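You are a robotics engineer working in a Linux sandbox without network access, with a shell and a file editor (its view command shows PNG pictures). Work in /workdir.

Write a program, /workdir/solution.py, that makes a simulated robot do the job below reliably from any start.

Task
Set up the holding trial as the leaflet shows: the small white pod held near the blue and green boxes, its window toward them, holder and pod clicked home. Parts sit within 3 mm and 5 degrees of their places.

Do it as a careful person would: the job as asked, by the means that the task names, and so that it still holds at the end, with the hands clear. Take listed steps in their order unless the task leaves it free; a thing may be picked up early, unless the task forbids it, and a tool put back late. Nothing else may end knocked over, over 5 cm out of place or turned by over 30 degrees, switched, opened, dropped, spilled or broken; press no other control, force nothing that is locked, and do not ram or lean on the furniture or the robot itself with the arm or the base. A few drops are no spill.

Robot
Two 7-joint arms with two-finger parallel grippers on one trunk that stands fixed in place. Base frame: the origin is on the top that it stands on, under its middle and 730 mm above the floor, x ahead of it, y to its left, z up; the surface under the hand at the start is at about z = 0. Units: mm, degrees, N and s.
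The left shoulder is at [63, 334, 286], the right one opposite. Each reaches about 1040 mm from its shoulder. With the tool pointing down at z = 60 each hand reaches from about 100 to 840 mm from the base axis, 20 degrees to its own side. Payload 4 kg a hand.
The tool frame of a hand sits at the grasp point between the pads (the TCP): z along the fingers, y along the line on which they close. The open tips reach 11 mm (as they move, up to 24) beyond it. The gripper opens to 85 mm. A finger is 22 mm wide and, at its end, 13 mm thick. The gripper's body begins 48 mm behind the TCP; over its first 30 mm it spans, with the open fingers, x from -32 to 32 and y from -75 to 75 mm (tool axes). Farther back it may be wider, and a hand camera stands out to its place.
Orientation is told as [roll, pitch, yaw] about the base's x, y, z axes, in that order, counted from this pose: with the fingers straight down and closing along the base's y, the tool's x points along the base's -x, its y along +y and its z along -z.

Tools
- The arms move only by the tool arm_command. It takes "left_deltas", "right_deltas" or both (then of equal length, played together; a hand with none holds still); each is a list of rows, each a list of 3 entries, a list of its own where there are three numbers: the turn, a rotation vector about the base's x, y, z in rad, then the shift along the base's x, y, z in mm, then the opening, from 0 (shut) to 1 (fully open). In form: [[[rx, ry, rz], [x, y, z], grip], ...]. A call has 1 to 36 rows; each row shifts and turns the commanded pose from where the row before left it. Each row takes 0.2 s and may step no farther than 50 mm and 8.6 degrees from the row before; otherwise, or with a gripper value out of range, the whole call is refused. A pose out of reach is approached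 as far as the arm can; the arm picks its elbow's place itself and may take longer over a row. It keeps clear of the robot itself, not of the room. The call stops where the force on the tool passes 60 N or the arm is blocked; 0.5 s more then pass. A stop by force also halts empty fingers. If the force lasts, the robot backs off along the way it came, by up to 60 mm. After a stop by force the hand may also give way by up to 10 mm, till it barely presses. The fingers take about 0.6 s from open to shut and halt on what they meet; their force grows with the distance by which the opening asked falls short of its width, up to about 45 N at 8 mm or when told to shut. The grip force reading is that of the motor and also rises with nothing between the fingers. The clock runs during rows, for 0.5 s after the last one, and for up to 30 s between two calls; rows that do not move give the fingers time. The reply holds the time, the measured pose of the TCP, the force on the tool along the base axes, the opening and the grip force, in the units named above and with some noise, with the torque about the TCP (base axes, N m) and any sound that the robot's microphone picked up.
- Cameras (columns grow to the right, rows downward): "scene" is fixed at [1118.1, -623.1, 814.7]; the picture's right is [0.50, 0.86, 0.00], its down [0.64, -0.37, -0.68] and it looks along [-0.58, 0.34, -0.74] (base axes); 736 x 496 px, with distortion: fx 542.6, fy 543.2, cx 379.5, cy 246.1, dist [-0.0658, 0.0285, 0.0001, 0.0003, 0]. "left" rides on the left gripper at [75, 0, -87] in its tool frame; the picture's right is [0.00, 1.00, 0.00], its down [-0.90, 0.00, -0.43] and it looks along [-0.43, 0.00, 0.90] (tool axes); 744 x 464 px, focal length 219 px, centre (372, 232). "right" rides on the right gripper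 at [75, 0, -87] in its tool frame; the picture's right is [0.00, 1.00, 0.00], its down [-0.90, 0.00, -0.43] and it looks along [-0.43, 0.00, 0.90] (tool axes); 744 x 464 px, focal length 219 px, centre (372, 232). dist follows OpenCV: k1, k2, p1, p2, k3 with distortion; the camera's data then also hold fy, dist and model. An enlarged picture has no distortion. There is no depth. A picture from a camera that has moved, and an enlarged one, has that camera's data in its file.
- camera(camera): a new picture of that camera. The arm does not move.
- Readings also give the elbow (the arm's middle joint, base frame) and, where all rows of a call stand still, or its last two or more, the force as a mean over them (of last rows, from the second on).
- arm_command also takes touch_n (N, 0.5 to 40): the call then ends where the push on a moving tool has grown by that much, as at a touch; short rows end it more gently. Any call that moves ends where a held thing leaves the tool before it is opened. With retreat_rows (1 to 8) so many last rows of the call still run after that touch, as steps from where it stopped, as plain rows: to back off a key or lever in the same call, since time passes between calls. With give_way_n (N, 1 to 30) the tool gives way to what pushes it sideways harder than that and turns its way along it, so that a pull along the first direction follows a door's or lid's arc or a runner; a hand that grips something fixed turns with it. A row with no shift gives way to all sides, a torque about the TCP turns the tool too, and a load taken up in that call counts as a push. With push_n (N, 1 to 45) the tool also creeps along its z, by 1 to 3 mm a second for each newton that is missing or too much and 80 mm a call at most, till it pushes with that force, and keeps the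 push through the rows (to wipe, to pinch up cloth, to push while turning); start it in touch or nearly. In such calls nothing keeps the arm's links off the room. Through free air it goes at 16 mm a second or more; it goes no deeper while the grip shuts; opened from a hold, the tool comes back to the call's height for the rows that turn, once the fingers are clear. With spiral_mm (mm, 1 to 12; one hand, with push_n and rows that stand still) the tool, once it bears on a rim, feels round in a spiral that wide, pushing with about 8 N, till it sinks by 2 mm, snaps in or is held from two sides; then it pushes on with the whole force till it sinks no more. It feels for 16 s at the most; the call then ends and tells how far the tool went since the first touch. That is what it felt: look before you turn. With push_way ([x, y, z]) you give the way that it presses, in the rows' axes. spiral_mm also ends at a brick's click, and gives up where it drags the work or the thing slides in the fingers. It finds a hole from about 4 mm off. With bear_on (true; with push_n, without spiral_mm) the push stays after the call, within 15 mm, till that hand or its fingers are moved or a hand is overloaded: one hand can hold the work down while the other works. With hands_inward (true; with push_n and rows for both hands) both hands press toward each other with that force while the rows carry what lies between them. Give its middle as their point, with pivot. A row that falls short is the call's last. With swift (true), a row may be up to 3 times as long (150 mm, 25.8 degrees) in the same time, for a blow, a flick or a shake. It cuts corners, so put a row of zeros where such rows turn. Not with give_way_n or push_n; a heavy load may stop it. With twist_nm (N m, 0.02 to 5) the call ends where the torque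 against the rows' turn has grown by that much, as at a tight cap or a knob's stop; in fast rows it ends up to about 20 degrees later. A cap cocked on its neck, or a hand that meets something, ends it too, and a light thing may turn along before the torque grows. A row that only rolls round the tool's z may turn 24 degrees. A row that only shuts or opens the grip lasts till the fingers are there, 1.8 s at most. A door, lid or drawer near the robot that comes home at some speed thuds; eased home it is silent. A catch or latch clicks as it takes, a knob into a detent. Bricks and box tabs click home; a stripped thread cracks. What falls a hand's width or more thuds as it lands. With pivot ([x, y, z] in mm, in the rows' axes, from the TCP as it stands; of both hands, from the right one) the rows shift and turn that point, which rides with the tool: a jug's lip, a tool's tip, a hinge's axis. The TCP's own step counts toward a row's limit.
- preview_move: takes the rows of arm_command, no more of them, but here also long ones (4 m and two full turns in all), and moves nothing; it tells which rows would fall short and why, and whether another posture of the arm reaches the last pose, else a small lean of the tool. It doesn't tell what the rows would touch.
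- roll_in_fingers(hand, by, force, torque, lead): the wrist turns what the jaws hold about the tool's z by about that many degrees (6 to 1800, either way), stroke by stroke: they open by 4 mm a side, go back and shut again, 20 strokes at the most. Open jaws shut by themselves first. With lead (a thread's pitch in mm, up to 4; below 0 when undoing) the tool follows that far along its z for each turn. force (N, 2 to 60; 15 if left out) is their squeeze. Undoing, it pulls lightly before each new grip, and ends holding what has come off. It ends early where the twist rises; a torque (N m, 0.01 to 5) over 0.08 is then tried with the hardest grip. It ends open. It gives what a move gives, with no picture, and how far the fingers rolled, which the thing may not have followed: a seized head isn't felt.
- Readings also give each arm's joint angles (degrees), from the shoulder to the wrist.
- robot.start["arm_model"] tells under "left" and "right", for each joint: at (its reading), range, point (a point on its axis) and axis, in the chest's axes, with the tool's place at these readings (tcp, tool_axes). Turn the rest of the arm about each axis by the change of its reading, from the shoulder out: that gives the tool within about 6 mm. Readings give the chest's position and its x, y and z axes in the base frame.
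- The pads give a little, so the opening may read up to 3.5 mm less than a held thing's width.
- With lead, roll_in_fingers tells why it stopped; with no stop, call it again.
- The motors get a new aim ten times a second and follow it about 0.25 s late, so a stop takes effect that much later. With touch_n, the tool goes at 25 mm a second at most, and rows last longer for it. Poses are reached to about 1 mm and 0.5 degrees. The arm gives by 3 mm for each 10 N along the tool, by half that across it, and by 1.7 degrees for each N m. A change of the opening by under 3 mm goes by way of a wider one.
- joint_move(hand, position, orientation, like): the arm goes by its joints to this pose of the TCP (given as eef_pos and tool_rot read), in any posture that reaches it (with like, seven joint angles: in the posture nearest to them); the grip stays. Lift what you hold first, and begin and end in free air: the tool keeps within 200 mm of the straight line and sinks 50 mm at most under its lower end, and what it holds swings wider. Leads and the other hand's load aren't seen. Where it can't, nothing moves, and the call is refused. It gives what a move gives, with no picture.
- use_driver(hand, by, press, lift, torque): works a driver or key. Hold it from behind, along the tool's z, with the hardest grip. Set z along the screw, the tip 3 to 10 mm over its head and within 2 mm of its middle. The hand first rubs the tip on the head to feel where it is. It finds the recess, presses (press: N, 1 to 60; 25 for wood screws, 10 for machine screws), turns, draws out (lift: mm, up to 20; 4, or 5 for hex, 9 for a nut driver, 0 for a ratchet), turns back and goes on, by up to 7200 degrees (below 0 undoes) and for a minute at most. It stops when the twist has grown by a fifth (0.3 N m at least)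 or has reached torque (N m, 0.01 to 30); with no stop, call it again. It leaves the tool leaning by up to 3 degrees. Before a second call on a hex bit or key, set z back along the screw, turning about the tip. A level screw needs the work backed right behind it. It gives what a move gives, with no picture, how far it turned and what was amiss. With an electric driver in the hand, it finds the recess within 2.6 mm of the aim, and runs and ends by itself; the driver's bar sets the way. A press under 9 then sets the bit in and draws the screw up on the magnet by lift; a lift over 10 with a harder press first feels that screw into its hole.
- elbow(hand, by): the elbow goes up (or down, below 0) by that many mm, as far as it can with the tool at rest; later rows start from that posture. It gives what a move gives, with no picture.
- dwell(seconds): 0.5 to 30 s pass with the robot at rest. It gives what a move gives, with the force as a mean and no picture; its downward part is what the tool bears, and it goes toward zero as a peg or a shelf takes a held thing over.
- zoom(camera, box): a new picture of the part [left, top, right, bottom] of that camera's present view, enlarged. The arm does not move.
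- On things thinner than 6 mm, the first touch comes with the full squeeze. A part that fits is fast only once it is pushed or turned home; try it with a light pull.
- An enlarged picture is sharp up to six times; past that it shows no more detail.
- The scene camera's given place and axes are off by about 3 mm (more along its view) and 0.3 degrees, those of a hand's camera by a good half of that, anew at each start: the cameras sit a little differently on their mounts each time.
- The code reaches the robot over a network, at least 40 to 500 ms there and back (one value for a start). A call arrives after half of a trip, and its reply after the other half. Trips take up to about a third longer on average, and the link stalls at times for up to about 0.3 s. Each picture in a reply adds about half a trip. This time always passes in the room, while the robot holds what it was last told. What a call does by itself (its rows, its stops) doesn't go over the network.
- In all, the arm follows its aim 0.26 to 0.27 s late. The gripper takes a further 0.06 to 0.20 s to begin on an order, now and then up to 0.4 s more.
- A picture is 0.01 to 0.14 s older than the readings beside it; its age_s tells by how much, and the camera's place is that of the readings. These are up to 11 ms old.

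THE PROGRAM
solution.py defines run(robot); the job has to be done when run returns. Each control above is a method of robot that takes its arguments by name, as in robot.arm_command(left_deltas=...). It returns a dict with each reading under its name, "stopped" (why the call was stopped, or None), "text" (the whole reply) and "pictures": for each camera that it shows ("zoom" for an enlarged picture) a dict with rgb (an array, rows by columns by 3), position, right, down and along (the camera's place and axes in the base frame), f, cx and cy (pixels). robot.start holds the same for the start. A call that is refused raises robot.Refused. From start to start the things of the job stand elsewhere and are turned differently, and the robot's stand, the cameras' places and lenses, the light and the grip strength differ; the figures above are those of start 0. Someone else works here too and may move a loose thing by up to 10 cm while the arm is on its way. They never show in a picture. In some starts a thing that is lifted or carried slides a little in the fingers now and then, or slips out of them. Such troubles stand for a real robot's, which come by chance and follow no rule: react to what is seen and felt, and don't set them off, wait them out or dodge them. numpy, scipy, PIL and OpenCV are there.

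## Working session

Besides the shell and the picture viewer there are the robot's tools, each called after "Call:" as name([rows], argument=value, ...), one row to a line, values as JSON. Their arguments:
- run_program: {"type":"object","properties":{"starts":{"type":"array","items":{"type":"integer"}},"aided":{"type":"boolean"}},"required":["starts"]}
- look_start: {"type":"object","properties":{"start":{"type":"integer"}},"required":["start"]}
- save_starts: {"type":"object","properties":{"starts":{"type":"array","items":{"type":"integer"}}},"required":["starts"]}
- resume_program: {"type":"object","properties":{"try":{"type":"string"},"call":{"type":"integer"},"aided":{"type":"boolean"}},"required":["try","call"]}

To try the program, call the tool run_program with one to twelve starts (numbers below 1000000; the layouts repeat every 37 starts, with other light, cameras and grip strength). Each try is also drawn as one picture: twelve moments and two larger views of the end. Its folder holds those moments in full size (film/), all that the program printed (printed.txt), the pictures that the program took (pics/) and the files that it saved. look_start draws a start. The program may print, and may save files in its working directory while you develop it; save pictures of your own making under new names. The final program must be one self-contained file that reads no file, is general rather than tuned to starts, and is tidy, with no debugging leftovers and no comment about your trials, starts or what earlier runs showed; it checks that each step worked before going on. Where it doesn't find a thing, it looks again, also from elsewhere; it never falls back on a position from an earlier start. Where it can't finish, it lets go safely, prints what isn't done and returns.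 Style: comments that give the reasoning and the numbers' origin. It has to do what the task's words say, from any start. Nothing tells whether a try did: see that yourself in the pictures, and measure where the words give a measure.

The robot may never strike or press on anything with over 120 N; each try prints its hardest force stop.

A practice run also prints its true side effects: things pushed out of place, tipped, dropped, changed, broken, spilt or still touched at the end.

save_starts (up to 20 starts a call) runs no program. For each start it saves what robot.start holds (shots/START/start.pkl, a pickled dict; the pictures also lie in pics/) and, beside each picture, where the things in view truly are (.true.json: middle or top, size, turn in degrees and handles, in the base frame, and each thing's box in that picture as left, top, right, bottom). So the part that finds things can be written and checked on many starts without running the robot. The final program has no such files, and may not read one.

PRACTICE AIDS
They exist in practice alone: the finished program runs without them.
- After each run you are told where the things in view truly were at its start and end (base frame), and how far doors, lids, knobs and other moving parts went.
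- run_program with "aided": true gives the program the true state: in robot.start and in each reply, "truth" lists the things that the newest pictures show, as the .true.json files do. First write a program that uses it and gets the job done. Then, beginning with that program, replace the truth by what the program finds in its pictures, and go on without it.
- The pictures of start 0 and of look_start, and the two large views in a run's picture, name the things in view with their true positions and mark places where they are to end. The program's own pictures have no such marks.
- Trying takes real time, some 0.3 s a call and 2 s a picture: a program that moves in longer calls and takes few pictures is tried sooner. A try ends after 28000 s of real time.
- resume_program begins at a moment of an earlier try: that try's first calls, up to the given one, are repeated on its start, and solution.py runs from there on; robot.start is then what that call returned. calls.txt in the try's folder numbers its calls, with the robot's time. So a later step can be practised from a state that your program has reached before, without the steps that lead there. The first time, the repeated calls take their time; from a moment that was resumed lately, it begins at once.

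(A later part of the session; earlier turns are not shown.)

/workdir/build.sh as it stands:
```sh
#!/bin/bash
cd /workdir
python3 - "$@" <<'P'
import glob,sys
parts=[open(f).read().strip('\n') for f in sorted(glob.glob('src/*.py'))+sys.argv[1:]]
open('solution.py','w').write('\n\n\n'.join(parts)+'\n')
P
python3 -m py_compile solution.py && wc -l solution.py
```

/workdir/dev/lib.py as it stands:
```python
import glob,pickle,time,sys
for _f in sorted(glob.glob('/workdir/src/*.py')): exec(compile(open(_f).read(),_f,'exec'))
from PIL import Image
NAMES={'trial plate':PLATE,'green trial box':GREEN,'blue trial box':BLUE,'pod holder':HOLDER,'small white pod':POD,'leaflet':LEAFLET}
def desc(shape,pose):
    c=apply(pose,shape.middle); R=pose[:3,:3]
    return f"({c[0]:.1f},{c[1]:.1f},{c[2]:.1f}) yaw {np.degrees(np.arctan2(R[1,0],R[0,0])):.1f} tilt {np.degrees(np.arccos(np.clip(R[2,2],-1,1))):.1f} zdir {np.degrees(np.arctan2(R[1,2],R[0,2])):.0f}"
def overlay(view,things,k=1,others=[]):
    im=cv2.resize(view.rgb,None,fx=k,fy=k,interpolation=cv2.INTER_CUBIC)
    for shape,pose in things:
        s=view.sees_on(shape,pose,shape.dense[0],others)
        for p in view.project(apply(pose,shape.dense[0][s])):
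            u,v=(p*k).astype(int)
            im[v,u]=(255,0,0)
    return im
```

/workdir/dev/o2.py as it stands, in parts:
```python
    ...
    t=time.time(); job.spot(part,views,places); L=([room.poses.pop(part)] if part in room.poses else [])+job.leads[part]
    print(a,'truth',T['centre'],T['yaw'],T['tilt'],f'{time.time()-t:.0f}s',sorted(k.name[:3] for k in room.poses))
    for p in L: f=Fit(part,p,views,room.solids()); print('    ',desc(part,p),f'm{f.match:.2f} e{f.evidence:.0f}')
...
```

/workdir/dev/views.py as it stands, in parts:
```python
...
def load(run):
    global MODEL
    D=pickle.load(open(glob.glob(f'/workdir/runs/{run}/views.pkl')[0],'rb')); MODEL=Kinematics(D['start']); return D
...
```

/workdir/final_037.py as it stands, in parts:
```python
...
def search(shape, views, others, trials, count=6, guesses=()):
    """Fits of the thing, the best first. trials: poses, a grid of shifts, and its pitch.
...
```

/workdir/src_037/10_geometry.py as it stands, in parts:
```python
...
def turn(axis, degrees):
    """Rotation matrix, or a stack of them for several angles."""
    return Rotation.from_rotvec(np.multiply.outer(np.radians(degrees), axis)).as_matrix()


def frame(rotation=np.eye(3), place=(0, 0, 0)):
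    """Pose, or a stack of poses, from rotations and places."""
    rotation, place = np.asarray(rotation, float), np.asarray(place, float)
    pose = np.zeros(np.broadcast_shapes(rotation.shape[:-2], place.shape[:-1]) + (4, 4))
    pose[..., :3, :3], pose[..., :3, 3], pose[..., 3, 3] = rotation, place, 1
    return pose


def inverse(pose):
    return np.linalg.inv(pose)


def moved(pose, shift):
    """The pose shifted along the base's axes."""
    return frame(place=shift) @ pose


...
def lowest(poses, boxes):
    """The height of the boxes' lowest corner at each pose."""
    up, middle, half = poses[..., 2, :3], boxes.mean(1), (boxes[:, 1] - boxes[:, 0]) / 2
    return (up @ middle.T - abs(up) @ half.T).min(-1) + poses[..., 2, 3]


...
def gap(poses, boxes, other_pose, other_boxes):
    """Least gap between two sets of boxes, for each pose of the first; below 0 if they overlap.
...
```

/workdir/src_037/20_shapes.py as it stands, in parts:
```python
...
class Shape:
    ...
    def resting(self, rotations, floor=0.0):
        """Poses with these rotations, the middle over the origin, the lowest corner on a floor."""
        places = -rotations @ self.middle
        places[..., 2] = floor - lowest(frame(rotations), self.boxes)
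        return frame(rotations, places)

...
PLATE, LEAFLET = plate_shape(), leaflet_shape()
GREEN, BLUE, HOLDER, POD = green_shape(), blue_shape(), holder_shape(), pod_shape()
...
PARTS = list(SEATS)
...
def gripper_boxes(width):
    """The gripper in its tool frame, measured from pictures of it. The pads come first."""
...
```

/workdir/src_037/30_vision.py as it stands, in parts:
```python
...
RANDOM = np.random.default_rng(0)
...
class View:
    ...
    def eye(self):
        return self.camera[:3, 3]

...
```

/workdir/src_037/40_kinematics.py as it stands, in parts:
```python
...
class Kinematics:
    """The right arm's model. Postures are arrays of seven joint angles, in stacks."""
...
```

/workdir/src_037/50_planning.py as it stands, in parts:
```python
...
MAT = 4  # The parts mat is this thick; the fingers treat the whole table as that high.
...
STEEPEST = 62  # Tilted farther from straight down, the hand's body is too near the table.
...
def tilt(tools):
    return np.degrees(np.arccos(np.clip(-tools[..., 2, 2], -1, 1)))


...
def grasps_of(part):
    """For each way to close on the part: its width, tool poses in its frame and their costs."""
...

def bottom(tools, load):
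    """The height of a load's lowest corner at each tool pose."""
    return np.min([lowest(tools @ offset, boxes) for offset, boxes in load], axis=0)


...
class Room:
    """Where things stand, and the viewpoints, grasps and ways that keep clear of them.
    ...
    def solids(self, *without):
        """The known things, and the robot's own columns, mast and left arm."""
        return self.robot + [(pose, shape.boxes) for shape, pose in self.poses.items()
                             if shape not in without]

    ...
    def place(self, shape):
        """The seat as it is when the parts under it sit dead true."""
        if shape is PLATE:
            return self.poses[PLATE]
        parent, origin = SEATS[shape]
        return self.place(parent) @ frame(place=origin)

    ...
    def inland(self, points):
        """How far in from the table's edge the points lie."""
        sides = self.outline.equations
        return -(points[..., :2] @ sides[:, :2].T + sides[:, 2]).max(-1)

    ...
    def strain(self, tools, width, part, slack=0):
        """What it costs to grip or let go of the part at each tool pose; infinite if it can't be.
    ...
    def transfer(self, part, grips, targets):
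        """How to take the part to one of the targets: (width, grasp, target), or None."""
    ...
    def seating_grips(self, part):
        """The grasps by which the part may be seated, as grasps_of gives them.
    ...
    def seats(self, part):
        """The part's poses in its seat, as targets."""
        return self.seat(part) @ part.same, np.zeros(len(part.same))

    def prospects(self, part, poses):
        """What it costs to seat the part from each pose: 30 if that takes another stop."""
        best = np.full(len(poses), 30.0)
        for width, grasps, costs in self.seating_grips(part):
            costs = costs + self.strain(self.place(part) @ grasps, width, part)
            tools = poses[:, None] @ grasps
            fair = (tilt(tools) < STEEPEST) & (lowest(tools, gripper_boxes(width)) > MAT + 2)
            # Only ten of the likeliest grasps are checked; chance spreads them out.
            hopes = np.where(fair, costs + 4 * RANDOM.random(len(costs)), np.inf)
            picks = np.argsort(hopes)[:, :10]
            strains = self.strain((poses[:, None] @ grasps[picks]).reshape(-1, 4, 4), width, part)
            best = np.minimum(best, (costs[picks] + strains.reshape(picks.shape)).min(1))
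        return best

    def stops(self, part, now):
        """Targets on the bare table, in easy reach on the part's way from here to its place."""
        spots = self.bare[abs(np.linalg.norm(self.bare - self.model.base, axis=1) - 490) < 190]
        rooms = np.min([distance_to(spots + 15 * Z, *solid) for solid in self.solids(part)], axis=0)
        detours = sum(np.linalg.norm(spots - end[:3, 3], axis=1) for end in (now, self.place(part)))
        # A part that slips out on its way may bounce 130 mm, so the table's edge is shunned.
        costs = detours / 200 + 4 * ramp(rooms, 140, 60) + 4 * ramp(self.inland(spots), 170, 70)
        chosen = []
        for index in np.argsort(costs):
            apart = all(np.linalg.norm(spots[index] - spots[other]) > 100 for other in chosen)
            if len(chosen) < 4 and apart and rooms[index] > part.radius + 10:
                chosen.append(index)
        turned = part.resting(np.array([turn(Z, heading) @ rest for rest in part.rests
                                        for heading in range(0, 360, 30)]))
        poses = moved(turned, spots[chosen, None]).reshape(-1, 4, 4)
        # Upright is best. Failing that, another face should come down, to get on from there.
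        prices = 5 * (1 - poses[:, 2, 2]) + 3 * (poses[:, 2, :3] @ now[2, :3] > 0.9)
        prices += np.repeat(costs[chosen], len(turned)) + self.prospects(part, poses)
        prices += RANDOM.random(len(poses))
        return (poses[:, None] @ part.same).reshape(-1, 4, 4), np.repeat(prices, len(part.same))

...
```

```bash
cd /workdir && cat > dev/q2.py <<'E'
exec(open('/workdir/dev/lib.py').read())
start=pickle.load(open('/workdir/shots/320/start.pkl','rb')); MODEL=Kinematics(start)
LP,TABLE,BARE=pickle.load(open('/workdir/dev/room320.pkl','rb'))
def true(sh,c,yaw,R=None):
    R=turn(Z,yaw)@(np.eye(3) if R is None else R); return frame(R,np.array(c,float)-R@sh.middle)
def mkroom():
    r=Room(MODEL)
    r.poses[PLATE]=frame(turn(Z,135),(661,-428,0))
    r.poses[BLUE]=true(BLUE,(680,-672,31),-145)
    r.poses[HOLDER]=frame(turn(Z,-37),(433,-177,4))
    r.poses[POD]=frame(turn(Z,60),(525,-209,4))
    r.poses[LEAFLET]=LP
    r.outline=ConvexHull(np.array(TABLE,float)); r.bare=BARE
    return r
def up(p): 
    k=abs(p[2,:3]).argmax(); return ('+' if p[2,k]>0 else '-')+'xyz'[k]
if __name__=='__main__':
  for R in (turn(X,90),turn(X,-90)):
    r=mkroom(); r.poses[GREEN]=true(GREEN,(835,-545,28),160,R)
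    for k in range(6):
        p=r.poses[GREEN]
        plan=r.transfer(GREEN,r.seating_grips(GREEN),r.seats(GREEN))
        if plan: print(' seat from',up(p),'w',plan[0],'tilt',round(tilt(p@plan[1]))); break
        st=r.stops(GREEN,p)
        for u in ('+x','-x','+y','-y','+z','-z'):
            m=np.array([up(q)==u for q in st[0]]); print('   ',u,np.round(np.sort(st[1][m])[:4],1),end='')
        print()
        plan=r.transfer(GREEN,grasps_of(GREEN),st)
        print(' stop from',up(p),'w',plan[0],'tilt',round(tilt(p@plan[1])),'->',up(plan[2]),desc(GREEN,plan[2]))
        r.tried[GREEN].append(plan[1]); r.poses[GREEN]=plan[2]
E
python3 dev/q2.py
```

```text
    +x [23.2 25.2 41.  41. ]    -x [41.  41.1 41.1 41.1]    +y [39.4 44.1 44.1 44.1]    -y [41.1 41.1 41.1 41.1]    +z [7.7 7.8 7.8 7.9]    -z [46.  46.  46.1 46.1]
 stop from +y w 42.0 tilt 20 -> +y (481.8,-319.9,28.0) yaw -60.0 tilt 90.0 zdir -150
    +x [21.7 23.5 25.9 29.3]    -x [39.  39.1 39.1 39.1]    +y [37.3 42.1 42.1 42.1]    -y [39.2 39.2 39.3 39.3]    +z [5.3 5.3 5.4 5.5]    -z [44.1 44.1 44.1 44.1]
 stop from +y w 42.0 tilt 0 -> +y (481.8,-319.9,28.0) yaw 30.0 tilt 90.0 zdir -60
 seat from +y w 28.4 tilt 60
    +x [23.2 26.1 26.2 26.4]    -x [41.1 41.1 41.2 41.2]    +y [36.  40.9 41.  41.1]    -y [44.  44.  44.  44.1]    +z [7.1 7.1 7.2 7.2]    -z [45.9 45.9 46.  46. ]
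 stop from -y w 42.0 tilt 40 -> +x (281.8,-127.9,42.0) yaw 120.0 tilt 90.0 zdir -60
 seat from +x w 56.0 tilt 50
```

```bash
cd /workdir && cat > solution.py <<'E'
def run(robot):
    s=robot.start
    print({k:v for k,v in s.items() if k.startswith('right') or k in('t','stopped','heard','text')})
    r=robot.camera(camera='scene')
    print(r.get('truth'))
E
```

```text
(no output)
```

Call:
resume_program(try="038_start320", call=374, aided=true)

```text
start 320: the program ran to its end; ended at 876 s after 1 calls; force stops 0; side effects: none; picture: runs/040_start320/film.png
truly, at the start (base frame, mm): green trial box middle [822.0, -666.0, 21.0], turned 170.0 degrees; blue trial box middle [680.0, -672.0, 31.0], turned -145.0 degrees; pod holder middle [433.0, -177.0, 61.0], turned -37.0 degrees; small white pod middle [525.0, -209.0, 34.0], turned 60.0 degrees; leaflet middle [410.0, -528.0, 133.0], turned 133.0 degrees; parts mat middle [484.0, -199.0, 2.0], turned 125.0 degrees; trial plate middle [661.0, -428.0, 17.0], turned 135.0 degrees
truly, at the end (base frame, mm): green trial box middle [493.0, -291.0, 31.0], turned 98.0 degrees; blue trial box middle [680.0, -672.0, 31.0], turned -145.0 degrees; pod holder middle [433.0, -177.0, 61.0], turned -37.0 degrees; small white pod middle [525.0, -209.0, 34.0], turned 60.0 degrees; parts mat middle [484.0, -199.0, 2.0], turned 125.0 degrees; index card pack middle [-1.0, 121.0, 53.0], turned -13.0 degrees; leaflet middle [410.0, -528.0, 133.0], turned 133.0 degrees
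{'stopped': None, 'text': "t: 876.0\nleft_eef_pos: [418.9, 299.9, 351.4]\nleft_tool_rot: [0.0, 0.0, 0.0]\nleft_wrist_force: [0.7, -0.1, 0.7]\nleft_mean force: [0.5, -0.17, -0.34]\nleft_torque: [-0.01, 0.0, -0.03]\nleft_width: 84.9\nleft_grasp_force: 0.1\nleft_joint angles: [3.6, 6.7, -1.1, 91.2, 0.1, 82.1, 175.3]\nleft_elbow: [107.7, 334.3, 703.6]\nright_eef_pos: [308.0, -107.2, 138.4]\nright_tool_rot: [-47.6, -10.6, -143.9]\nright_wrist_force: [-0.3, -0.1, -0.2]\nright_mean force: [-0.29, -0.1, -0.37]\nright_torque: [-0.02, 0.03, 0.0]\nright_width: 0.0\nright_grasp_force: 29.9\nright_joint angles: [21.1, 39.1, 18.6, 112.3, -46.1, 77.1, 59.1]\nright_elbow: [314.8, -241.5, 610.2]\nright joints allow a turn about the tool's z of: [260.0, -250.0]\nchest position: [-0.1, 0.1, 285.8]\nchest axes: [[1.0, 0.0, 0.0], [0.0, 1.0, 0.0], [0.0, 0.0, 1.0]]", 't': 876.0, 'right_eef_pos': [308.0, -107.2, 138.4], 'right_tool_rot': [-47.6, -10.6, -143.9], 'right_wrist_force': [-0.3, -0.1, -0.2], 'right_mean force': [-0.29, -0.1, -0.37], 'right_torque': [-0.02, 0.03, 0.0], 'right_width': 0.0, 'right_grasp_force': 29.9, 'right_joint angles': [21.1, 39.1, 18.6, 112.3, -46.1, 77.1, 59.1], 'right_elbow': [314.8, -241.5, 610.2], "right joints allow a turn about the tool's z of": [260.0, -250.0]}
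[{'name': 'green trial box', 'centre': [493.0, -291.0, 31.0], 'size': [84.0, 56.0, 42.0], 'yaw': 98.0, 'tilt': 89, 'foot_top_z': [0.0, 61.0]}, {'name': 'blue trial box', 'centre': [680.0, -672.0, 31.0], 'size': [50.0, 44.0, 62.0], 'yaw': -145.0, 'tilt': 0, 'foot_top_z': [0.0, 62.0]}, {'name': 'pod holder', 'centre': [433.0, -177.0, 61.0], 'size': [36.0, 45.0, 113.0], 'yaw': -37.0, 'tilt': 0, 'foot_top_z': [4.0, 117.0]}, {'name': 'small white pod', 'centre': [525.0, -209.0, 34.0], 'size': [28.0, 38.0, 60.0], 'yaw': 60.0, 'tilt': 0, 'foot_top_z': [4.0, 64.0]}, {'name': 'parts mat', 'centre': [484.0, -199.0, 2.0], 'size': [110.0, 220.0, 4.0], 'yaw': 125.0, 'tilt': 0, 'foot_top_z': [0.0, 4.0]}, {'name': 'index card pack', 'centre': [-1.0, 121.0, 53.0], 'size': [68.0, 36.0, 105.0], 'yaw': -13.0, 'tilt': 0, 'foot_top_z': [0.0, 105.0]}, {'name': 'leaflet', 'centre': [410.0, -528.0, 133.0], 'size': [420.0, 193.0, 265.0], 'yaw': 133.0, 'tilt': 0, 'foot_top_z': [0.0, 265.0]}]
```

```bash
cd /workdir && ./build.sh && cmp solution.py final_037.py; python3 - <<'E'
import glob,re
for f in sorted(glob.glob('runs/*/log.txt')):
    L=open(f).read().split('\n'); cur=None
    for i,l in enumerate(L):
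        m=re.search('STEP (.*)',l)
        if m: cur=m.group(1)
        if cur=='green box' and 'transfer w' in l and 'w56' not in l:
            nxt=[x for x in L[i+1:i+14] if 'SETBACK' in x or 'STEP' in x or 'push_home' in x]
            print(f[5:-8],l[:120],'=>',nxt[0][:90] if nxt else '')
E
```

```text
1871 solution.py
018_start0  618.5 c267   transfer w50 tilt 49->30 tip [ 0. -4. 44.] to (361.9,-32.1,31.0) y60.0 t0.0 q [[-32, 45, 0, 110, -81, 48,  =>  677.1 c289 STEP green box
018_start0 1121.2 c480   transfer w44 tilt 1->0 tip [ 0.  0. 31.] to (601.9,-552.1,31.0) y60.0 t0.0 q [[-4, 44, 0, 82, 1, 54, -42], => 1169.1 c501 STEP green box
018_start29  561.8 c267   transfer w44 tilt 0->0 tip [ 0.  0. 31.] to (385.9,-56.0,31.0) y-120.0 t0.0 q [[-5, 44, 0, 81, 0, 55, 139] =>  599.0 c285 STEP green box
018_start29  803.1 c390   transfer w44 tilt 0->0 tip [ 0.  0. 31.] to (385.9,-56.0,31.0) y180.0 t0.0 q [[-5, 44, 0, 81, 0, 55, 140], =>  847.4 c410 STEP green box
020_start28  150.5 c52   transfer w28 tilt 21->20 tip [-28. -10.  39.] to (684.4,-454.3,30.0) y134.8 t0.0 q [[-12, 72, 0, 30, 6, 58, =>  196.7 c75   push_home True snapped False err place [1.5 0.8] F [3.1, 0.7, 0.6]
020_start31  201.6 c75   transfer w28 tilt 21->20 tip [-28. -10.  39.] to (615.8,-382.6,30.0) y135.0 t0.0 q [[-10, 59, 0, 61, 7, 41, =>  247.5 c97   push_home True snapped False err place [0.6 0.2] F [-0.5, 0.1, 0.1]
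021_start28  150.0 c52   transfer w28 tilt 20->20 tip [-28. -10.  39.] to (686.3,-453.3,30.0) y134.9 t0.0 q [[-12, 73, 0, 27, 5, 60, =>  174.6 c62 !! SETBACK in check_grip : the green box is not squarely between the fingers
021_start28  259.3 c102   transfer w28 tilt 20->20 tip [-28. -10.  39.] to (686.3,-453.3,30.0) y134.9 t0.0 q [[-17, 66, 0, 45, 3, 49 =>  305.7 c124   push_home True snapped False err place [0.8 0.3] F [0.6, 0.3, 0.1]
021_start31  141.3 c47   transfer w28 tilt 11->10 tip [-28.  -0.  37.] to (615.8,-382.5,30.0) y135.0 t0.0 q [[-11, 65, 0, 44, 3, 61, =>  187.6 c70   push_home True snapped False err place [0.6 0.4] F [3.2, 1.3, 1.3]
023_start68  154.2 c47   transfer w28 tilt 11->10 tip [-28.  -0.  37.] to (615.8,-382.4,30.0) y135.2 t0.0 q [[-11, 65, 0, 44, 3, 61, =>  209.1 c70   push_home True snapped False err place [0.5 0.6] F [-0.1, -0.1, -0.5]
025_start102  137.9 c48   transfer w28 tilt 21->20 tip [-28. -10.  39.] to (686.2,-453.5,30.0) y134.9 t0.0 q [[-12, 73, 0, 27, 5, 59, =>  171.5 c63 !! SETBACK in check_grip : the green box is not squarely between the fingers
025_start105  139.8 c47   transfer w28 tilt 11->10 tip [-28.  -0.  37.] to (615.7,-382.5,30.0) y135.0 t0.0 q [[-11, 65, 0, 44, 3, 61, =>  183.7 c70   push_home True snapped False err place [0.6 0.2] F [1.5, -1.4, 0.0]
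026_start139  142.4 c46   transfer w28 tilt 20->20 tip [-28. -10.  39.] to (686.6,-453.5,30.0) y135.0 t0.0 q [[-12, 73, 0, 27, 5, 60, =>  190.4 c69   push_home True snapped False err place [0.5 0.6] F [0.6, 0.9, 0.2]
027_start176  140.6 c46   transfer w28 tilt 20->20 tip [-28. -10.  39.] to (686.6,-453.3,30.0) y135.0 t0.0 q [[-12, 73, 0, 27, 5, 60, =>  192.2 c70   push_home True snapped False err place [2.2 2.8] F [1.0, -1.1, -0.7]
027_start179  142.2 c47   transfer w28 tilt 10->10 tip [-28.  -0.  37.] to (615.9,-382.5,30.1) y134.9 t0.0 q [[-11, 65, 0, 44, 3, 61, =>  185.2 c70   push_home True snapped False err place [1.4 0.6] F [-0.6, 1.2, 0.3]
028_start202  245.5 c90   transfer w28 tilt 20->20 tip [-28. -10.  39.] to (615.8,-382.6,30.1) y135.0 t0.0 q [[-6, 71, 0, 32, 17, 65, =>  301.0 c114   push_home True snapped False err place [0.7 0.3] F [0.3, 0.5, 0.6]
028_start213  132.1 c46   transfer w28 tilt 20->20 tip [-28. -10.  39.] to (686.7,-453.2,30.1) y135.1 t0.0 q [[-12, 73, 0, 27, 5, 60, =>  177.2 c70   push_home True snapped False err place [1.1 0.1] F [-0.4, 0.7, 0.5]
028_start250  145.4 c46   transfer w28 tilt 20->20 tip [-28. -10.  39.] to (686.6,-453.4,30.0) y135.1 t0.0 q [[-12, 73, 0, 27, 5, 60, =>  179.1 c60 !! SETBACK in carry : the part has slipped out of the fingers
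028_start287  137.6 c46   transfer w28 tilt 20->20 tip [-28. -10.  39.] to (686.5,-453.2,30.0) y134.9 t0.0 q [[-12, 73, 0, 27, 5, 60, =>  166.8 c60 !! SETBACK in carry : the part has slipped out of the fingers
028_start287  253.2 c99   transfer w28 tilt 10->10 tip [-28.  -0.  37.] to (686.5,-453.2,30.0) y134.9 t0.0 q [[-13, 75, 0, 20, 4, 75, =>  314.6 c124   push_home True snapped False err place [1.6 1. ] F [-0.8, 0.7, 1.1]
036_start287  138.9 c46   transfer w28 tilt 20->20 tip [-28. -10.  39.] to (686.6,-453.4,30.1) y135.0 t0.0 q [[-12, 73, 0, 27, 5, 60, =>  186.9 c70   push_home True snapped False err place [0.6 0.3] F [0.5, 1.2, 0.2]
036_start290  141.9 c47   transfer w28 tilt 11->10 tip [-28.  -0.  37.] to (615.8,-382.5,30.1) y135.0 t0.0 q [[-11, 65, 0, 44, 3, 61, =>  173.1 c61 !! SETBACK in carry : the part has slipped out of the fingers
```

```bash
cd /workdir && ls runs | sed 's/_.*//' | uniq -c | tr '\n' ' '; echo; cat dev/sum.sh; cat dev/drops.py | head -40; nproc; free -g
```

```text
      1 003       1 004       1 005       1 006       2 007       1 008      12 009       1 010       1 011       1 012       1 013       1 014       1 015       1 016       1 017       2 018       6 019      12 020      12 021      12 022      12 023       1 024      12 025      10 026      12 027      11 028       1 029      10 030       1 031       1 032       1 033      10 034       8 035       4 036      12 037       1 038       1 040 
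#!/bin/bash
# short summary of traced runs: dev/sum.sh 019
for d in /workdir/runs/$1*; do echo "== $(basename $d)"; grep -E "SETBACK|END|push_home False|transfer|Traceback|Error|askew|nothing|leaves|left the" $d/log.txt | sed -E 's/ q \[\[.*//; s/, .leafl.: .*\} undone/ undone/' | cut -c1-${2:-210}; done
# how far dropped parts went, against the height of the drop
import re,glob,sys,numpy as np
for f in sorted(glob.glob('/workdir/runs/0*/log.txt')):
    L=open(f).read().split('\n'); part=None
    for i,l in enumerate(L):
        m=re.search(r'STEP (\w+)',l)
        if m: part=m[1]
        m=re.search(r'left the tool; the comm\w* \[([-\d.]+), ([-\d.]+), ([-\d.]+)\]',l)
        if m:
            p=np.array([float(x) for x in m.groups()]); land=None
            for k in L[i+1:i+40]:
                mm=re.search(r'search %s.* T\((-?\d+), (-?\d+), (-?\d+)\) y\S+ t(\d+)'%part[:5],k)
                if mm: land=np.array([float(x) for x in mm.groups()]); break
            print(f.split('/')[3],part,p.round(),land,None if land is None else round(np.linalg.norm(land[:2]-p[:2])),re.search(r'heard (.*?) stopped',l)[1])
2
               total        used        free      shared  buff/cache   available
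Mem:               3           0           3           0           0           3
Swap:              0           0           0
```

```bash
cd /workdir && ls shots | tr '\n' ' '; cat shots/320/pics/000_scene.true.json | head -c 1500; echo; cat dev/p3.py | head -50; grep -h "transfer" runs/03[3-6]*/log.txt | awk '{print $NF}' | sort | uniq -c | sort -k2 -n | tr '\n' ' '
```

```text
0 1 10 11 12 13 14 15 16 17 18 19 2 20 21 22 23 25 26 27 28 29 3 30 31 32 320 33 34 35 36 4 5 6 7 8 9 {"time_s": 0.0, "things": [{"name": "green trial box", "centre": [822.0, -666.0, 21.0], "size": [84.0, 56.0, 42.0], "yaw": 170.0, "tilt": 0, "foot_top_z": [0.0, 42.0], "box": [200, 382, 250, 459]}, {"name": "blue trial box", "centre": [680.0, -672.0, 31.0], "size": [50.0, 44.0, 62.0], "yaw": -145.0, "tilt": 0, "foot_top_z": [0.0, 62.0], "box": [177, 316, 229, 375]}, {"name": "pod holder", "centre": [433.0, -177.0, 61.0], "size": [36.0, 45.0, 113.0], "yaw": -37.0, "tilt": 0, "foot_top_z": [4.0, 117.0], "box": [413, 170, 438, 219]}, {"name": "small white pod", "centre": [525.0, -209.0, 34.0], "size": [28.0, 38.0, 60.0], "yaw": 60.0, "tilt": 0, "foot_top_z": [4.0, 64.0], "box": [422, 211, 440, 246]}, {"name": "leaflet", "centre": [410.0, -528.0, 133.0], "size": [420.0, 193.0, 265.0], "yaw": 133.0, "tilt": 0, "foot_top_z": [0.0, 265.0], "box": [128, 78, 350, 327]}, {"name": "parts mat", "centre": [484.0, -199.0, 2.0], "size": [110.0, 220.0, 4.0], "yaw": 125.0, "tilt": 0, "foot_top_z": [0.0, 4.0], "box": [367, 204, 486, 262]}, {"name": "trial plate", "centre": [661.0, -428.0, 17.0], "size": [230.0, 120.0, 34.0], "yaw": 135.0, "tilt": 0, "foot_top_z": [0.0, 34.0], "box": [286, 261, 407, 368]}]}
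exec(open('/workdir/dev/views.py').read().split("if __name__")[0])
def room_of(d):
    r=Room(MODEL); r.poses.update({BY[k]:p for k,p in d['poses'].items()}); return r
D=load('026_start131'); print(MODEL.wrist_length)
for i in (256,268):
    d=D['views'][i]; r=room_of(d); load_=[(np.eye(4),gripper_boxes(28)),(d['hold'],POD.boxes)]
    tgt=frame(np.eye(3),(338,-96,20))@frame(turn(Z,180))
    for h in range(0,360,60):
      try:
        t=time.time(); runs=r.low_route(d['tool'],frame(turn(Z,h),(500,-150,25))@inverse(d['hold']),load_); print(i,h,[np.round(x[-1][:3,3]).tolist() for x in runs],f'{time.time()-t:.1f}')
      except Setback as e: print(i,h,e,f'{time.time()-t:.1f}')
del D
for run,i,c,yaw,tl in (('026_start111',39,(523.3,-308.6,115.3),133.5,0),('026_start124',95,(440.2,-250,191.9),129.4,0)):
    D=load(run); d=D['views'][i]; r=room_of(d); part=BY[d['held']]
    tool=r.place(part)@inverse(d['hold'])
    for up in (100,130,160,200):
        a=moved(tool,up*Z)@BACK; print(run,up,np.round(r.reach(a[None])[1],1),np.round(r.reach(a[None])[0]),end=' ')
        eye=MODEL.base+turn(Z,-45)@(400,0,465); goal=frame(turn(Z,45)@DOWNWARD,eye)@inverse(d['mount'])
        try: r.route(a,goal,[(np.eye(4),gripper_boxes(85))],HEADROOM); print('ok')
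        except Setback as e: print(e)
    del D
     67 0s     145 1s      33 2s      10 3s       1 4s 
```

```bash
cd /workdir && python3 dev/drops.py 2>&1 | tail -80
```

```text
021_start32 pod [346. -60. 227.] [377.   6.  19.  90.] 73 thud
021_start32 pod [280.  49.  65.] [280.  49.  19.  90.] 0 None
022_start19 pod [ 348. -148.  229.] [ 384. -168.   18.   90.] 42 thud
023_start42 green [ 746. -585.   71.] [ 747. -586.   21.    0.] 2 None
023_start42 pod [444. -95.  95.] [511. -36.  19.  90.] 89 None
023_start42 pod [444. -60. 208.] [331.   6.  19.  90.] 131 thud
023_start59 green [ 654. -323.   83.] [ 697. -328.   21.    0.] 43 None
023_start59 holder [233. -83. 116.] [ 200. -127.   21.   84.] 55 None
023_start59 holder [202. -92.  72.] [ 191. -127.   21.   84.] 37 None
023_start59 holder [367. -12. 164.] [310. -53.  17.  88.] 70 None
023_start68 blue [ 652. -491.  123.] [ 683. -470.   34.   78.] 37 None
023_start68 blue [ 607. -370.  136.] [ 630. -392.   82.    0.] 32 None
025_start102 green [ 708. -470.   98.] [ 687. -454.   30.    0.] 26 None
025_start102 blue [ 695. -612.  126.] [ 709. -674.   31.    0.] 63 None
025_start105 holder [350.  15. 196.] [429.  48.  17.  88.] 86 None
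025_start105 holder [405.  -3.  99.] [402. -12.  19.  85.] 10 None
025_start109 green [ 626. -254.  110.] [ 620. -239.   21.    0.] 17 None
025_start109 green [ 620. -237.   76.] [ 630. -235.   21.    0.] 11 None
025_start79 blue [ 607. -533.  124.] [ 693. -566.   25.   90.] 92 None
025_start84 pod [ 606. -242.  227.] [1052.   92. -716.   90.] 557 thud, thud
025_start84 pod [-40. 159. 208.] [1052.   92. -716.   90.] 1095 None
025_start91 green [ 618. -384.   76.] [ 617. -407.   37.    0.] 23 None
026_start117 blue [ 498. -354.  128.] [ 446. -329.   30.   90.] 57 None
026_start117 blue [ 594. -465.  103.] [ 600. -488.   31.  180.] 24 None
026_start117 holder [237. -44.  69.] [253. -36.  21.  84.] 18 None
026_start117 holder [284. -32. 124.] [288. -34.  57.   0.] 4 None
026_start117 holder [ 351. -103.  134.] [ 291. -130.   19.   86.] 66 None
026_start131 pod [ 589. -506.   82.] [ 573. -495.   14.   90.] 19 None
026_start133 green [ 614. -317.   81.] [ 671. -329.   29.   19.] 58 None
026_start133 holder [251. -23. 123.] [250. -28.  57.   0.] 5 None
026_start133 holder [249. -27. 122.] [254. -23.  57.   0.] 6 None
026_start133 holder [254. -22. 124.] [254. -24.  57.   0.] 2 None
027_start153 green [ 702. -466.   77.] [ 731. -489.   21.    0.] 37 None
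027_start153 green [ 701. -462.   84.] [ 723. -484.   21.    0.] 31 None
027_start153 green [ 615. -381.   71.] [ 616. -382.   30.    0.] 1 None
027_start157 holder [221. -68. 127.] [221. -65.  61.   0.] 3 None
027_start162 green [ 698. -518.   68.] [ 698. -517.   21.    0.] 1 None
027_start162 green [ 697. -517.   67.] [ 699. -521.   21.    0.] 4 None
027_start162 holder [ 189. -268.  135.] [ 159. -308.   21.   84.] 50 None
027_start178 pod [224.  21.  67.] [291. -58.  14.  90.] 104 None
028_start188 pod [ 403. -210.  104.] [ 403. -186.   34.    0.] 24 None
028_start250 green [ 742. -483.  109.] [ 725. -456.   37.    0.] 32 None
028_start250 blue [ 682. -517.  133.] [ 702. -638.   22.   90.] 123 None
028_start287 green [ 836. -512.  111.] [ 827. -501.   21.    0.] 14 None
028_start287 holder [ 509. -392.   66.] [ 496. -370.   17.   88.] 25 None
030_start222 blue [ 564. -478.  128.] [ 546. -476.   31.    0.] 18 None
030_start222 holder [ 298. -150.   62.] [ 298. -170.   17.   88.] 20 None
030_start224 holder [ 385. -404.   67.] [ 405. -399.   17.   88.] 21 None
030_start231 holder [238. -44.  71.] [231. -56.  21.  88.] 13 None
030_start239 blue [ 604. -484.  130.] [ 679. -487.   30.  107.] 75 None
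030_start247 holder [ 406. -340.  123.] [ 455. -306.   30.   75.] 60 None
030_start247 pod [ 466. -229.  203.] [ 472. -187.   14.   90.] 43 thud
030_start247 pod [ 658. -415.  198.] [ 566. -537.   14.   90.] 153 thud
030_start255 holder [ 428. -225.  129.] [ 471. -158.   17.   88.] 80 None
030_start255 pod [ 471. -129.  212.] None None None
034_start255 blue [ 688. -446.   89.] [ 728. -468.   31.    0.] 46 None
034_start255 holder [337. -67. 127.] [ 412. -162.   27.   95.] 121 None
034_start255 holder [ 696. -443.  134.] [ 728. -384.   57.    0.] 67 None
034_start255 holder [ 695. -339.  125.] [ 667. -299.   17.   88.] 48 None
034_start255 holder [ 700. -472.  123.] [ 701. -471.   57.    0.] 2 None
034_start255 pod [ 656. -302.   66.] [ 683. -319.   14.   90.] 32 None
034_start255 pod [ 681. -342.   83.] [ 670. -250.   14.   90.] 92 None
034_start255 pod [ 701. -436.   83.] [ 701. -390.   14.   90.] 46 None
034_start279 blue [ 699. -535.   86.] [ 700. -549.   31.    0.] 14 None
034_start291 holder [ 476. -242.  150.] [ 362. -274.   25.   96.] 119 None
034_start299 pod [ 388. -132.   85.] [ 270. -138.   14.   90.] 118 None
035_start265 green [ 756. -344.   67.] [ 758. -347.   21.    0.] 3 None
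035_start265 green [ 688. -370.   69.] [ 688. -374.   21.    0.] 4 None
035_start272 green [ 635. -392.   85.] [ 673. -436.   21.    0.] 58 None
035_start272 holder [ 466. -416.  119.] [ 449. -403.   21.   84.] 21 None
035_start272 pod [ 471. -302.  196.] [ 386. -292.   14.   90.] 85 None
035_start272 pod [ 676. -498.   61.] [ 660. -499.   14.   90.] 16 None
035_start279 holder [ 291. -266.  160.] [ 230. -315.   19.   86.] 78 None
035_start285 green [ 547. -254.   84.] [ 604. -260.   21.    0.] 57 None
035_start285 pod [ 625. -379.  164.] [ 596. -284.   19.   90.] 99 None
035_start291 green [ 678. -512.   67.] [ 681. -509.   21.    0.] 5 None
035_start291 green [ 627. -430.   84.] [ 627. -440.   21.    0.] 11 None
035_start291 pod [ 576. -170.   88.] [ 578. -160.   19.   90.] 11 None
036_start290 green [ 757. -467.   97.] [ 767. -454.   21.    0.] 16 None
036_start296 blue [ 555. -502.  110.] [ 547. -514.   31.    0.] 14 None
```

```bash
cd /workdir && cat > dev/mc.py <<'E'
# planner-only Monte Carlo: how many grips a fallen part needs. usage: mc.py srcdir part first count
import glob,pickle,time,sys,json,os
os.environ['OMP_NUM_THREADS']=os.environ['OPENBLAS_NUM_THREADS']='1'
for _f in sorted(glob.glob(f'/workdir/{sys.argv[1]}/*.py')): exec(compile(open(_f).read(),_f,'exec'))
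NAMES={'trial plate':PLATE,'green trial box':GREEN,'blue trial box':BLUE,'pod holder':HOLDER,'small white pod':POD,'leaflet':LEAFLET}
LP,TABLE,BARE=pickle.load(open('/workdir/dev/room320.pkl','rb'))
def up(p):
    k=abs(p[2,:3]).argmax(); return ('+' if p[2,k]>0 else '-')+'xyz'[k]
def layout(n):
    n=320 if n==24 else n
    start=pickle.load(open(f'/workdir/shots/{n}/start.pkl','rb')); r=Room(Kinematics(start)); T={}
    for f in glob.glob(f'/workdir/shots/{n}/pics/*.true.json'):
        for t in json.load(open(f))['things']:
            if t['name'] in NAMES: T[NAMES[t['name']]]=t
    if len(T)<6: return None
    for sh,t in T.items():
        R=turn(Z,t['yaw'])
        if sh is LEAFLET: r.poses[sh]=frame(R,np.array(t['centre'])*(1,1,0))@inverse(frame(turn(Z,133),(410,-528,0)))@LP
        else: r.poses[sh]=frame(R,np.array(t['centre'])-R@sh.middle)
    r.outline=ConvexHull(np.array(TABLE,float)); b=r.places[r.inland(r.places)>50][::3]
    r.bare=b
    return r
def case(part,seed,rest=None):
    g=np.random.default_rng(seed)
    while True:
        n=int(g.integers(37)); r=layout(n)
        if r: break
    for p in PARTS[:PARTS.index(part)]: r.poses[p]=r.place(p)
    a,b=r.poses.pop(part)[:3,3],r.place(part)[:3,3]
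    rest=part.rests[seed%len(part.rests)]
    while True:
        at=(a+(b-a)*g.random()+g.normal(size=3)*60)*(1,1,0)
        pose=moved(part.resting((turn(Z,g.random()*360)@rest)[None])[0],at)
        if r.inland(at)>30 and min(gap(pose[None],part.boxes,*s)[0] for s in r.solids())>3: break
    r.poses[part]=pose
    return n,r
def solve(part,r):
    trail=[]
    for k in range(7):
        p=r.poses[part]
        plan=r.transfer(part,r.seating_grips(part),r.seats(part))
        if plan: return trail+[f'{up(p)}/w{plan[0]:.0f}t{tilt(p@plan[1]):.0f}'],True
        plan=r.transfer(part,grasps_of(part),r.stops(part,p))
        if not plan: return trail+[up(p)+' stuck'],False
        trail.append(f'{up(p)}/w{plan[0]:.0f}t{tilt(p@plan[1]):.0f}')
        r.tried[part].append(plan[1]); r.poses[part]=plan[2]
    return trail,False
if __name__=='__main__':
    part={'g':GREEN,'b':BLUE,'h':HOLDER,'p':POD}[sys.argv[2]]; N=[]
    for seed in range(int(sys.argv[3]),int(sys.argv[3])+int(sys.argv[4])):
        n,r=case(part,seed); t=time.time(); at=r.poses[part][:2,3].round()
        trail,ok=solve(part,r); N.append(len(trail) if ok else np.nan)
        print(seed,'L',n,at,' '.join(trail),'' if ok else 'FAIL',f'{time.time()-t:.0f}s',flush=True)
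    print('mean',np.nanmean(N),'max',np.nanmax(N),'fails',np.isnan(N).sum())
E
(python3 dev/mc.py src_037 g 0 48 > mc_g0.txt; python3 dev/mc.py src_037 b 0 18 > mc_b0.txt ) & (python3 dev/mc.py src_037 p 0 48 > mc_p0.txt;  python3 dev/mc.py src_037 h 0 30 > mc_h0.txt) ; wait; tail -n 60 mc_g0.txt mc_p0.txt mc_h0.txt; tail -1 mc_b0.txt
```

```text
==> mc_g0.txt <==
0 L 31 [ 784. -427.] +z/w56t10  2s
1 L 17 [ 743. -554.] +y/w28t30 +z/w56t0  6s
2 L 30 [ 688. -601.] -y/w42t0 -y/w28t60  3s
3 L 30 [ 788. -506.] -x/w56t30 +z/w56t0  5s
4 L 26 [ 672. -250.] +x/w56t0 +x/w56t50  5s
5 L 24 [ 781. -644.] -z/w56t30 -x/w56t40 +z/w56t0  22s
6 L 16 [ 700. -317.] +z/w56t0  1s
7 L 34 [ 771. -396.] +y/w42t30 +x/w56t50  6s
8 L 26 [ 679. -257.] -y/w42t30 -x/w56t50  12s
9 L 15 [ 787. -423.] -x/w56t60  1s
10 L 28 [ 834. -439.] +x/w42t30 +y/w42t0 +y/w42t0 +y/w42t0 +y/w28t30 +z/w56t0  34s
11 L 4 [ 779. -452.] -z/w56t50 -x/w56t60  5s
12 L 22 [ 697. -326.] +z/w56t0  1s
13 L 33 [ 640. -390.] +y/w28t30 +z/w56t0  4s
14 L 5 [ 780. -337.] -y/w42t10 -y/w28t60  4s
15 L 34 [ 636. -391.] -x/w56t0 -x/w56t60  6s
16 L 19 [ 727. -280.] +x/w56t0 +x/w56t60  4s
17 L 27 [ 732. -446.] -z/w56t50 +x/w56t50  5s
18 L 33 [ 638. -242.] +z/w56t0  1s
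19 L 21 [ 704. -480.] +y/w28t30 +z/w56t0  4s
20 L 33 [ 727. -352.] -y/w28t60  1s
21 L 28 [ 650. -541.] -x/w56t40 +z/w56t0  8s
22 L 28 [ 863. -482.] +x/w56t20 +x/w56t60  5s
23 L 1 [ 750. -479.] -z/w56t50 +x/w56t50  4s
24 L 14 [ 682. -342.] +z/w56t0  1s
25 L 18 [ 692. -648.] +y stuck FAIL 5s
26 L 31 [ 836. -405.] -y/w28t30 +z/w56t0  4s
27 L 0 [ 712. -596.] -x/w56t0 -x/w56t60  5s
28 L 24 [ 742. -544.] +x/w56t10 +x/w56t50  4s
29 L 34 [ 697. -306.] -z/w56t30 -x/w42t0 -x/w56t60  16s
30 L 3 [ 766. -448.] +z/w56t0  1s
31 L 20 [ 797. -453.] +y/w42t40 -x/w56t50  3s
32 L 32 [ 679. -365.] -y/w42t0 -y/w28t60  5s
33 L 32 [ 651. -412.] -x/w56t50  1s
34 L 2 [ 835. -426.] +x/w42t30 +x/w56t50  4s
35 L 3 [ 782. -371.] -z/w56t60 -x/w56t60  4s
36 L 14 [ 652. -373.] +z/w56t0  1s
37 L 5 [ 709. -419.] +y/w42t0 +y/w28t60  4s
38 L 17 [ 774. -503.] -y/w28t60  0s
39 L 36 [ 728. -454.] -x/w56t0 -x/w56t60  5s
40 L 20 [ 769. -411.] +x/w56t50  0s
41 L 24 [ 768. -658.] -z/w56t20 -z/w56t0 -z/w56t0 -z/w56t0 -z/w56t40 -x/w56t40 +z/w56t0  24s
42 L 3 [ 754. -461.] +z/w56t0  1s
43 L 18 [ 683. -564.] +y/w42t0 +y/w28t60  4s
44 L 24 [ 790. -556.] -y/w42t10 -y/w42t0 -y/w28t30 +z/w56t0  12s
45 L 34 [ 662. -324.] -x/w56t0 -x/w56t60  6s
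46 L 18 [ 736. -454.] +x/w56t40  0s
47 L 3 [ 526. -525.] -z/w56t0 -z/w56t0 -z/w56t60 -x/w56t60  14s
mean 2.021276595744681 max 7.0 fails 1

==> mc_p0.txt <==
0 L 31 [ 538. -169.] +z/w38t0  2s
1 L 17 [ 513. -107.] +y/w28t30  1s
2 L 30 [ 439. -430.] -y/w28t30 +z/w38t0  8s
3 L 30 [ 448. -230.] -x/w38t0 -x/w38t50  6s
4 L 26 [421. -34.] +x/w38t60  1s
5 L 24 [ 514. -234.] -z/w28t50 +y/w28t40  14s
6 L 16 [ 389. -212.] +z/w38t0  1s
7 L 34 [ 299. -151.] +y/w28t50  1s
8 L 26 [418. -28.] -y/w28t30 +z/w38t0  16s
9 L 15 [272. -56.] -x/w38t40  1s
10 L 28 [ 512. -193.] +x/w38t40  1s
11 L 4 [ 664. -305.] -z/w28t0 -z/w28t50 +y/w28t30  30s
12 L 22 [ 356. -216.] +z/w38t0  1s
13 L 33 [339. -45.] +y/w28t30 +z/w38t0  13s
14 L 5 [ 308. -320.] -y/w28t10 -y/w28t60  7s
15 L 34 [ 327. -296.] -x/w38t30 +z/w38t0  8s
16 L 19 [458. -99.] +x/w38t30  1s
17 L 27 [ 363. -123.] -z/w38t40 +x/w38t30  9s
18 L 33 [485. -95.] +z/w38t0  1s
19 L 21 [ 450. -179.] +y/w28t50  1s
20 L 33 [ 537. -175.] -y/w28t40 +z/w38t0  8s
21 L 28 [ 440. -202.] -x/w38t40 +z/w38t0  12s
22 L 28 [ 490. -270.] +x/w38t0 +x/w38t30  8s
23 L 1 [511. -99.] -z/w38t50 +x/w38t30  9s
24 L 14 [ 525. -146.] +z/w38t0  1s
25 L 18 [ 542. -173.] +y/w60t0 +y/w28t30  7s
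26 L 31 [ 503. -131.] -y/w28t30 +z/w38t0  9s
27 L 0 [ 608. -164.] -x/w38t50  1s
28 L 24 [ 518. -309.] +x/w38t0 +x/w38t30  8s
29 L 34 [ 351. -186.] -z/w28t50 +y/w28t50  9s
30 L 3 [ 440. -275.] +z/w38t0  1s
31 L 20 [ 407. -140.] +y/w28t0 +y/w28t60  7s
32 L 32 [ 386. -121.] -y/w28t30 +z/w38t0  6s
33 L 32 [ 446. -151.] -x/w38t40  1s
34 L 2 [ 748. -331.] +x/w38t30  1s
35 L 3 [ 497. -235.] -z/w38t40 +x/w38t40  5s
36 L 14 [ 513. -151.] +z/w38t0  1s
37 L 5 [ 385. -227.] +y/w28t40  1s
38 L 17 [ 595. -229.] -y/w28t60  1s
39 L 36 [ 618. -180.] -x/w38t0 -x/w38t50  7s
40 L 20 [ 423. -165.] +x/w38t40  1s
41 L 24 [ 500. -379.] -z/w38t40 +x/w38t30  9s
42 L 3 [ 544. -207.] +z/w28t0  1s
43 L 18 [ 596. -249.] +y/w28t0 +y/w28t30  10s
44 L 24 [ 544. -204.] -y/w28t30 +z/w38t0  7s
45 L 34 [369. -99.] -x/w38t40  1s
46 L 18 [ 634. -178.] +x/w38t0 +x/w38t40  7s
47 L 3 [ 410. -406.] -z/w38t60 +x/w38t30  9s
mean 1.5625 max 3 fails 0

==> mc_h0.txt <==
0 L 31 [ 397. -264.] +z/w45t0  2s
1 L 17 [ 429. -320.] +y/w35t30 +z/w45t0  2s
2 L 30 [ 412. -395.] -y/w35t30 +z/w45t0  3s
3 L 30 [ 557. -435.] -x/w45t0 -x/w45t50  2s
4 L 26 [ 414. -301.] +x/w45t0 +x/w45t60  2s
5 L 24 [ 565. -317.] +z/w45t0  1s
6 L 16 [ 208. -197.] +y/w35t30 +z/w45t0  3s
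7 L 34 [ 379. -312.] -y/w35t30 +z/w45t0  4s
8 L 26 [ 341. -114.] -x/w45t0 -x/w45t50  2s
9 L 15 [ 281. -260.] +x/w45t30 +x/w45t50  2s
10 L 28 [ 474. -355.] +z/w45t0  1s
11 L 4 [ 295. -212.] +y/w35t30 +z/w45t0  2s
12 L 22 [ 303. -303.] -y/w35t30 +z/w45t0  2s
13 L 33 [ 265. -120.] -x/w45t30 +z/w45t0  2s
14 L 5 [295. -43.] +x/w45t50  0s
15 L 34 [ 366. -314.] +z/w45t0  1s
16 L 19 [379. -72.] +y/w35t30 +z/w45t0  4s
17 L 27 [ 345. -287.] -y/w35t10 -y/w35t0 -y/w35t30 +z/w45t0  8s
18 L 33 [ 280. -295.] -x/w45t30 +z/w45t0  4s
19 L 21 [ 397. -428.] +x/w45t0 +x/w45t60  2s
20 L 33 [ 338. -279.] +z/w45t0  0s
21 L 28 [ 467. -218.] +y/w35t30 +z/w45t0  2s
22 L 28 [ 437. -464.] -y/w35t30 +z/w45t0  3s
23 L 1 [ 430. -366.] -x/w45t50  0s
24 L 14 [ 181. -288.] +x/w45t50  0s
25 L 18 [ 510. -176.] +z/w45t0  1s
26 L 31 [ 484. -274.] +y/w35t30 +z/w45t0  6s
27 L 0 [ 378. -297.] -y/w35t40 +z/w45t0  6s
28 L 24 [ 452. -118.] -x/w45t30 +z/w45t0  6s
29 L 34 [ 249. -220.] +x/w45t50  0s
mean 1.7333333333333334 max 4 fails 0
mean 1.0 max 1 fails 0
```

```bash
cd /workdir && python3 - <<'E'
f='src/50_planning.py'; s=open(f).read()
a=s.index('    def prospects(self, part, poses):'); b=s.index('    def stops(self, part, now):')
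s=s[:a]+'''    def easiest(self, part, poses, grips):
        """For each of the part's poses on the table, the least cost of gripping it there."""
        best = np.full(len(poses), np.inf)
        for width, grasps, costs in grips:
            # Only ten of the likeliest grasps are checked; chance spreads them out.
            hopes = costs + 4 * RANDOM.random(len(costs))
            picks = np.argsort(np.where(from_above(poses, grasps, width), hopes, np.inf))[:, :10]
            strains = self.strain((poses[:, None] @ grasps[picks]).reshape(-1, 4, 4), width, part)
            best = np.minimum(best, (costs[picks] + strains.reshape(picks.shape)).min(1))
        return best

    def prospects(self, part, poses):
        """What it costs to seat the part from each pose: over 30 if that takes another stop.

        That is then one of the same poses, and the easier it is to get there, the better.
        """
        seating = [(width, grasps, costs + self.strain(self.place(part) @ grasps, width, part))
                   for width, grasps, costs in self.seating_grips(part)]
        direct, turning = self.easiest(part, poses, seating), []
        for width, grasps, costs in grasps_of(part):
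            onward = np.where(from_above(poses, grasps, width), direct[:, None], np.inf)
            turning.append((width, grasps, costs + onward.min(0)))
        return np.minimum(direct, 30 + np.minimum(self.easiest(part, poses, turning), 50) / 3)

'''+s[b:]
s=s.replace('''def bottom(tools, load):''','''def from_above(poses, grasps, width):
    """For each pose of a part and each grasp, whether the hand keeps off the table."""
    tools = poses[:, None] @ grasps
    return (tilt(tools) < STEEPEST) & (lowest(tools, gripper_boxes(width)) > MAT + 2)


def bottom(tools, load):''')
open(f,'w').write(s)
E
grep -n "def lowest" -A6 src/10_geometry.py
(python3 dev/mc.py src g 0 48 > mc_g1.txt ) & (python3 dev/mc.py src h 0 30 > mc_h1.txt) ; wait; paste <(cut -c1-100 mc_g0.txt | awk '{printf "%-95s\n",$0}') <(cut -d']' -f2 mc_g1.txt) | grep -v '\] +z/w56t[0-9]*  '; tail -1 mc_h1.txt; grep '^17 ' mc_h1.txt
```

```text
108:def lowest(poses, boxes):
109-    """The height of the boxes' lowest corner at each pose."""
110-    up, middle, half = poses[..., 2, :3], boxes.mean(1), (boxes[:, 1] - boxes[:, 0]) / 2
111-    return (up @ middle.T - abs(up) @ half.T).min(-1) + poses[..., 2, 3]
112-
113-
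114-def widened(boxes, margin):
Still running in the background as job /tmp/bash_jobs.1000/d37419fa0c83 (pid 6322).
```

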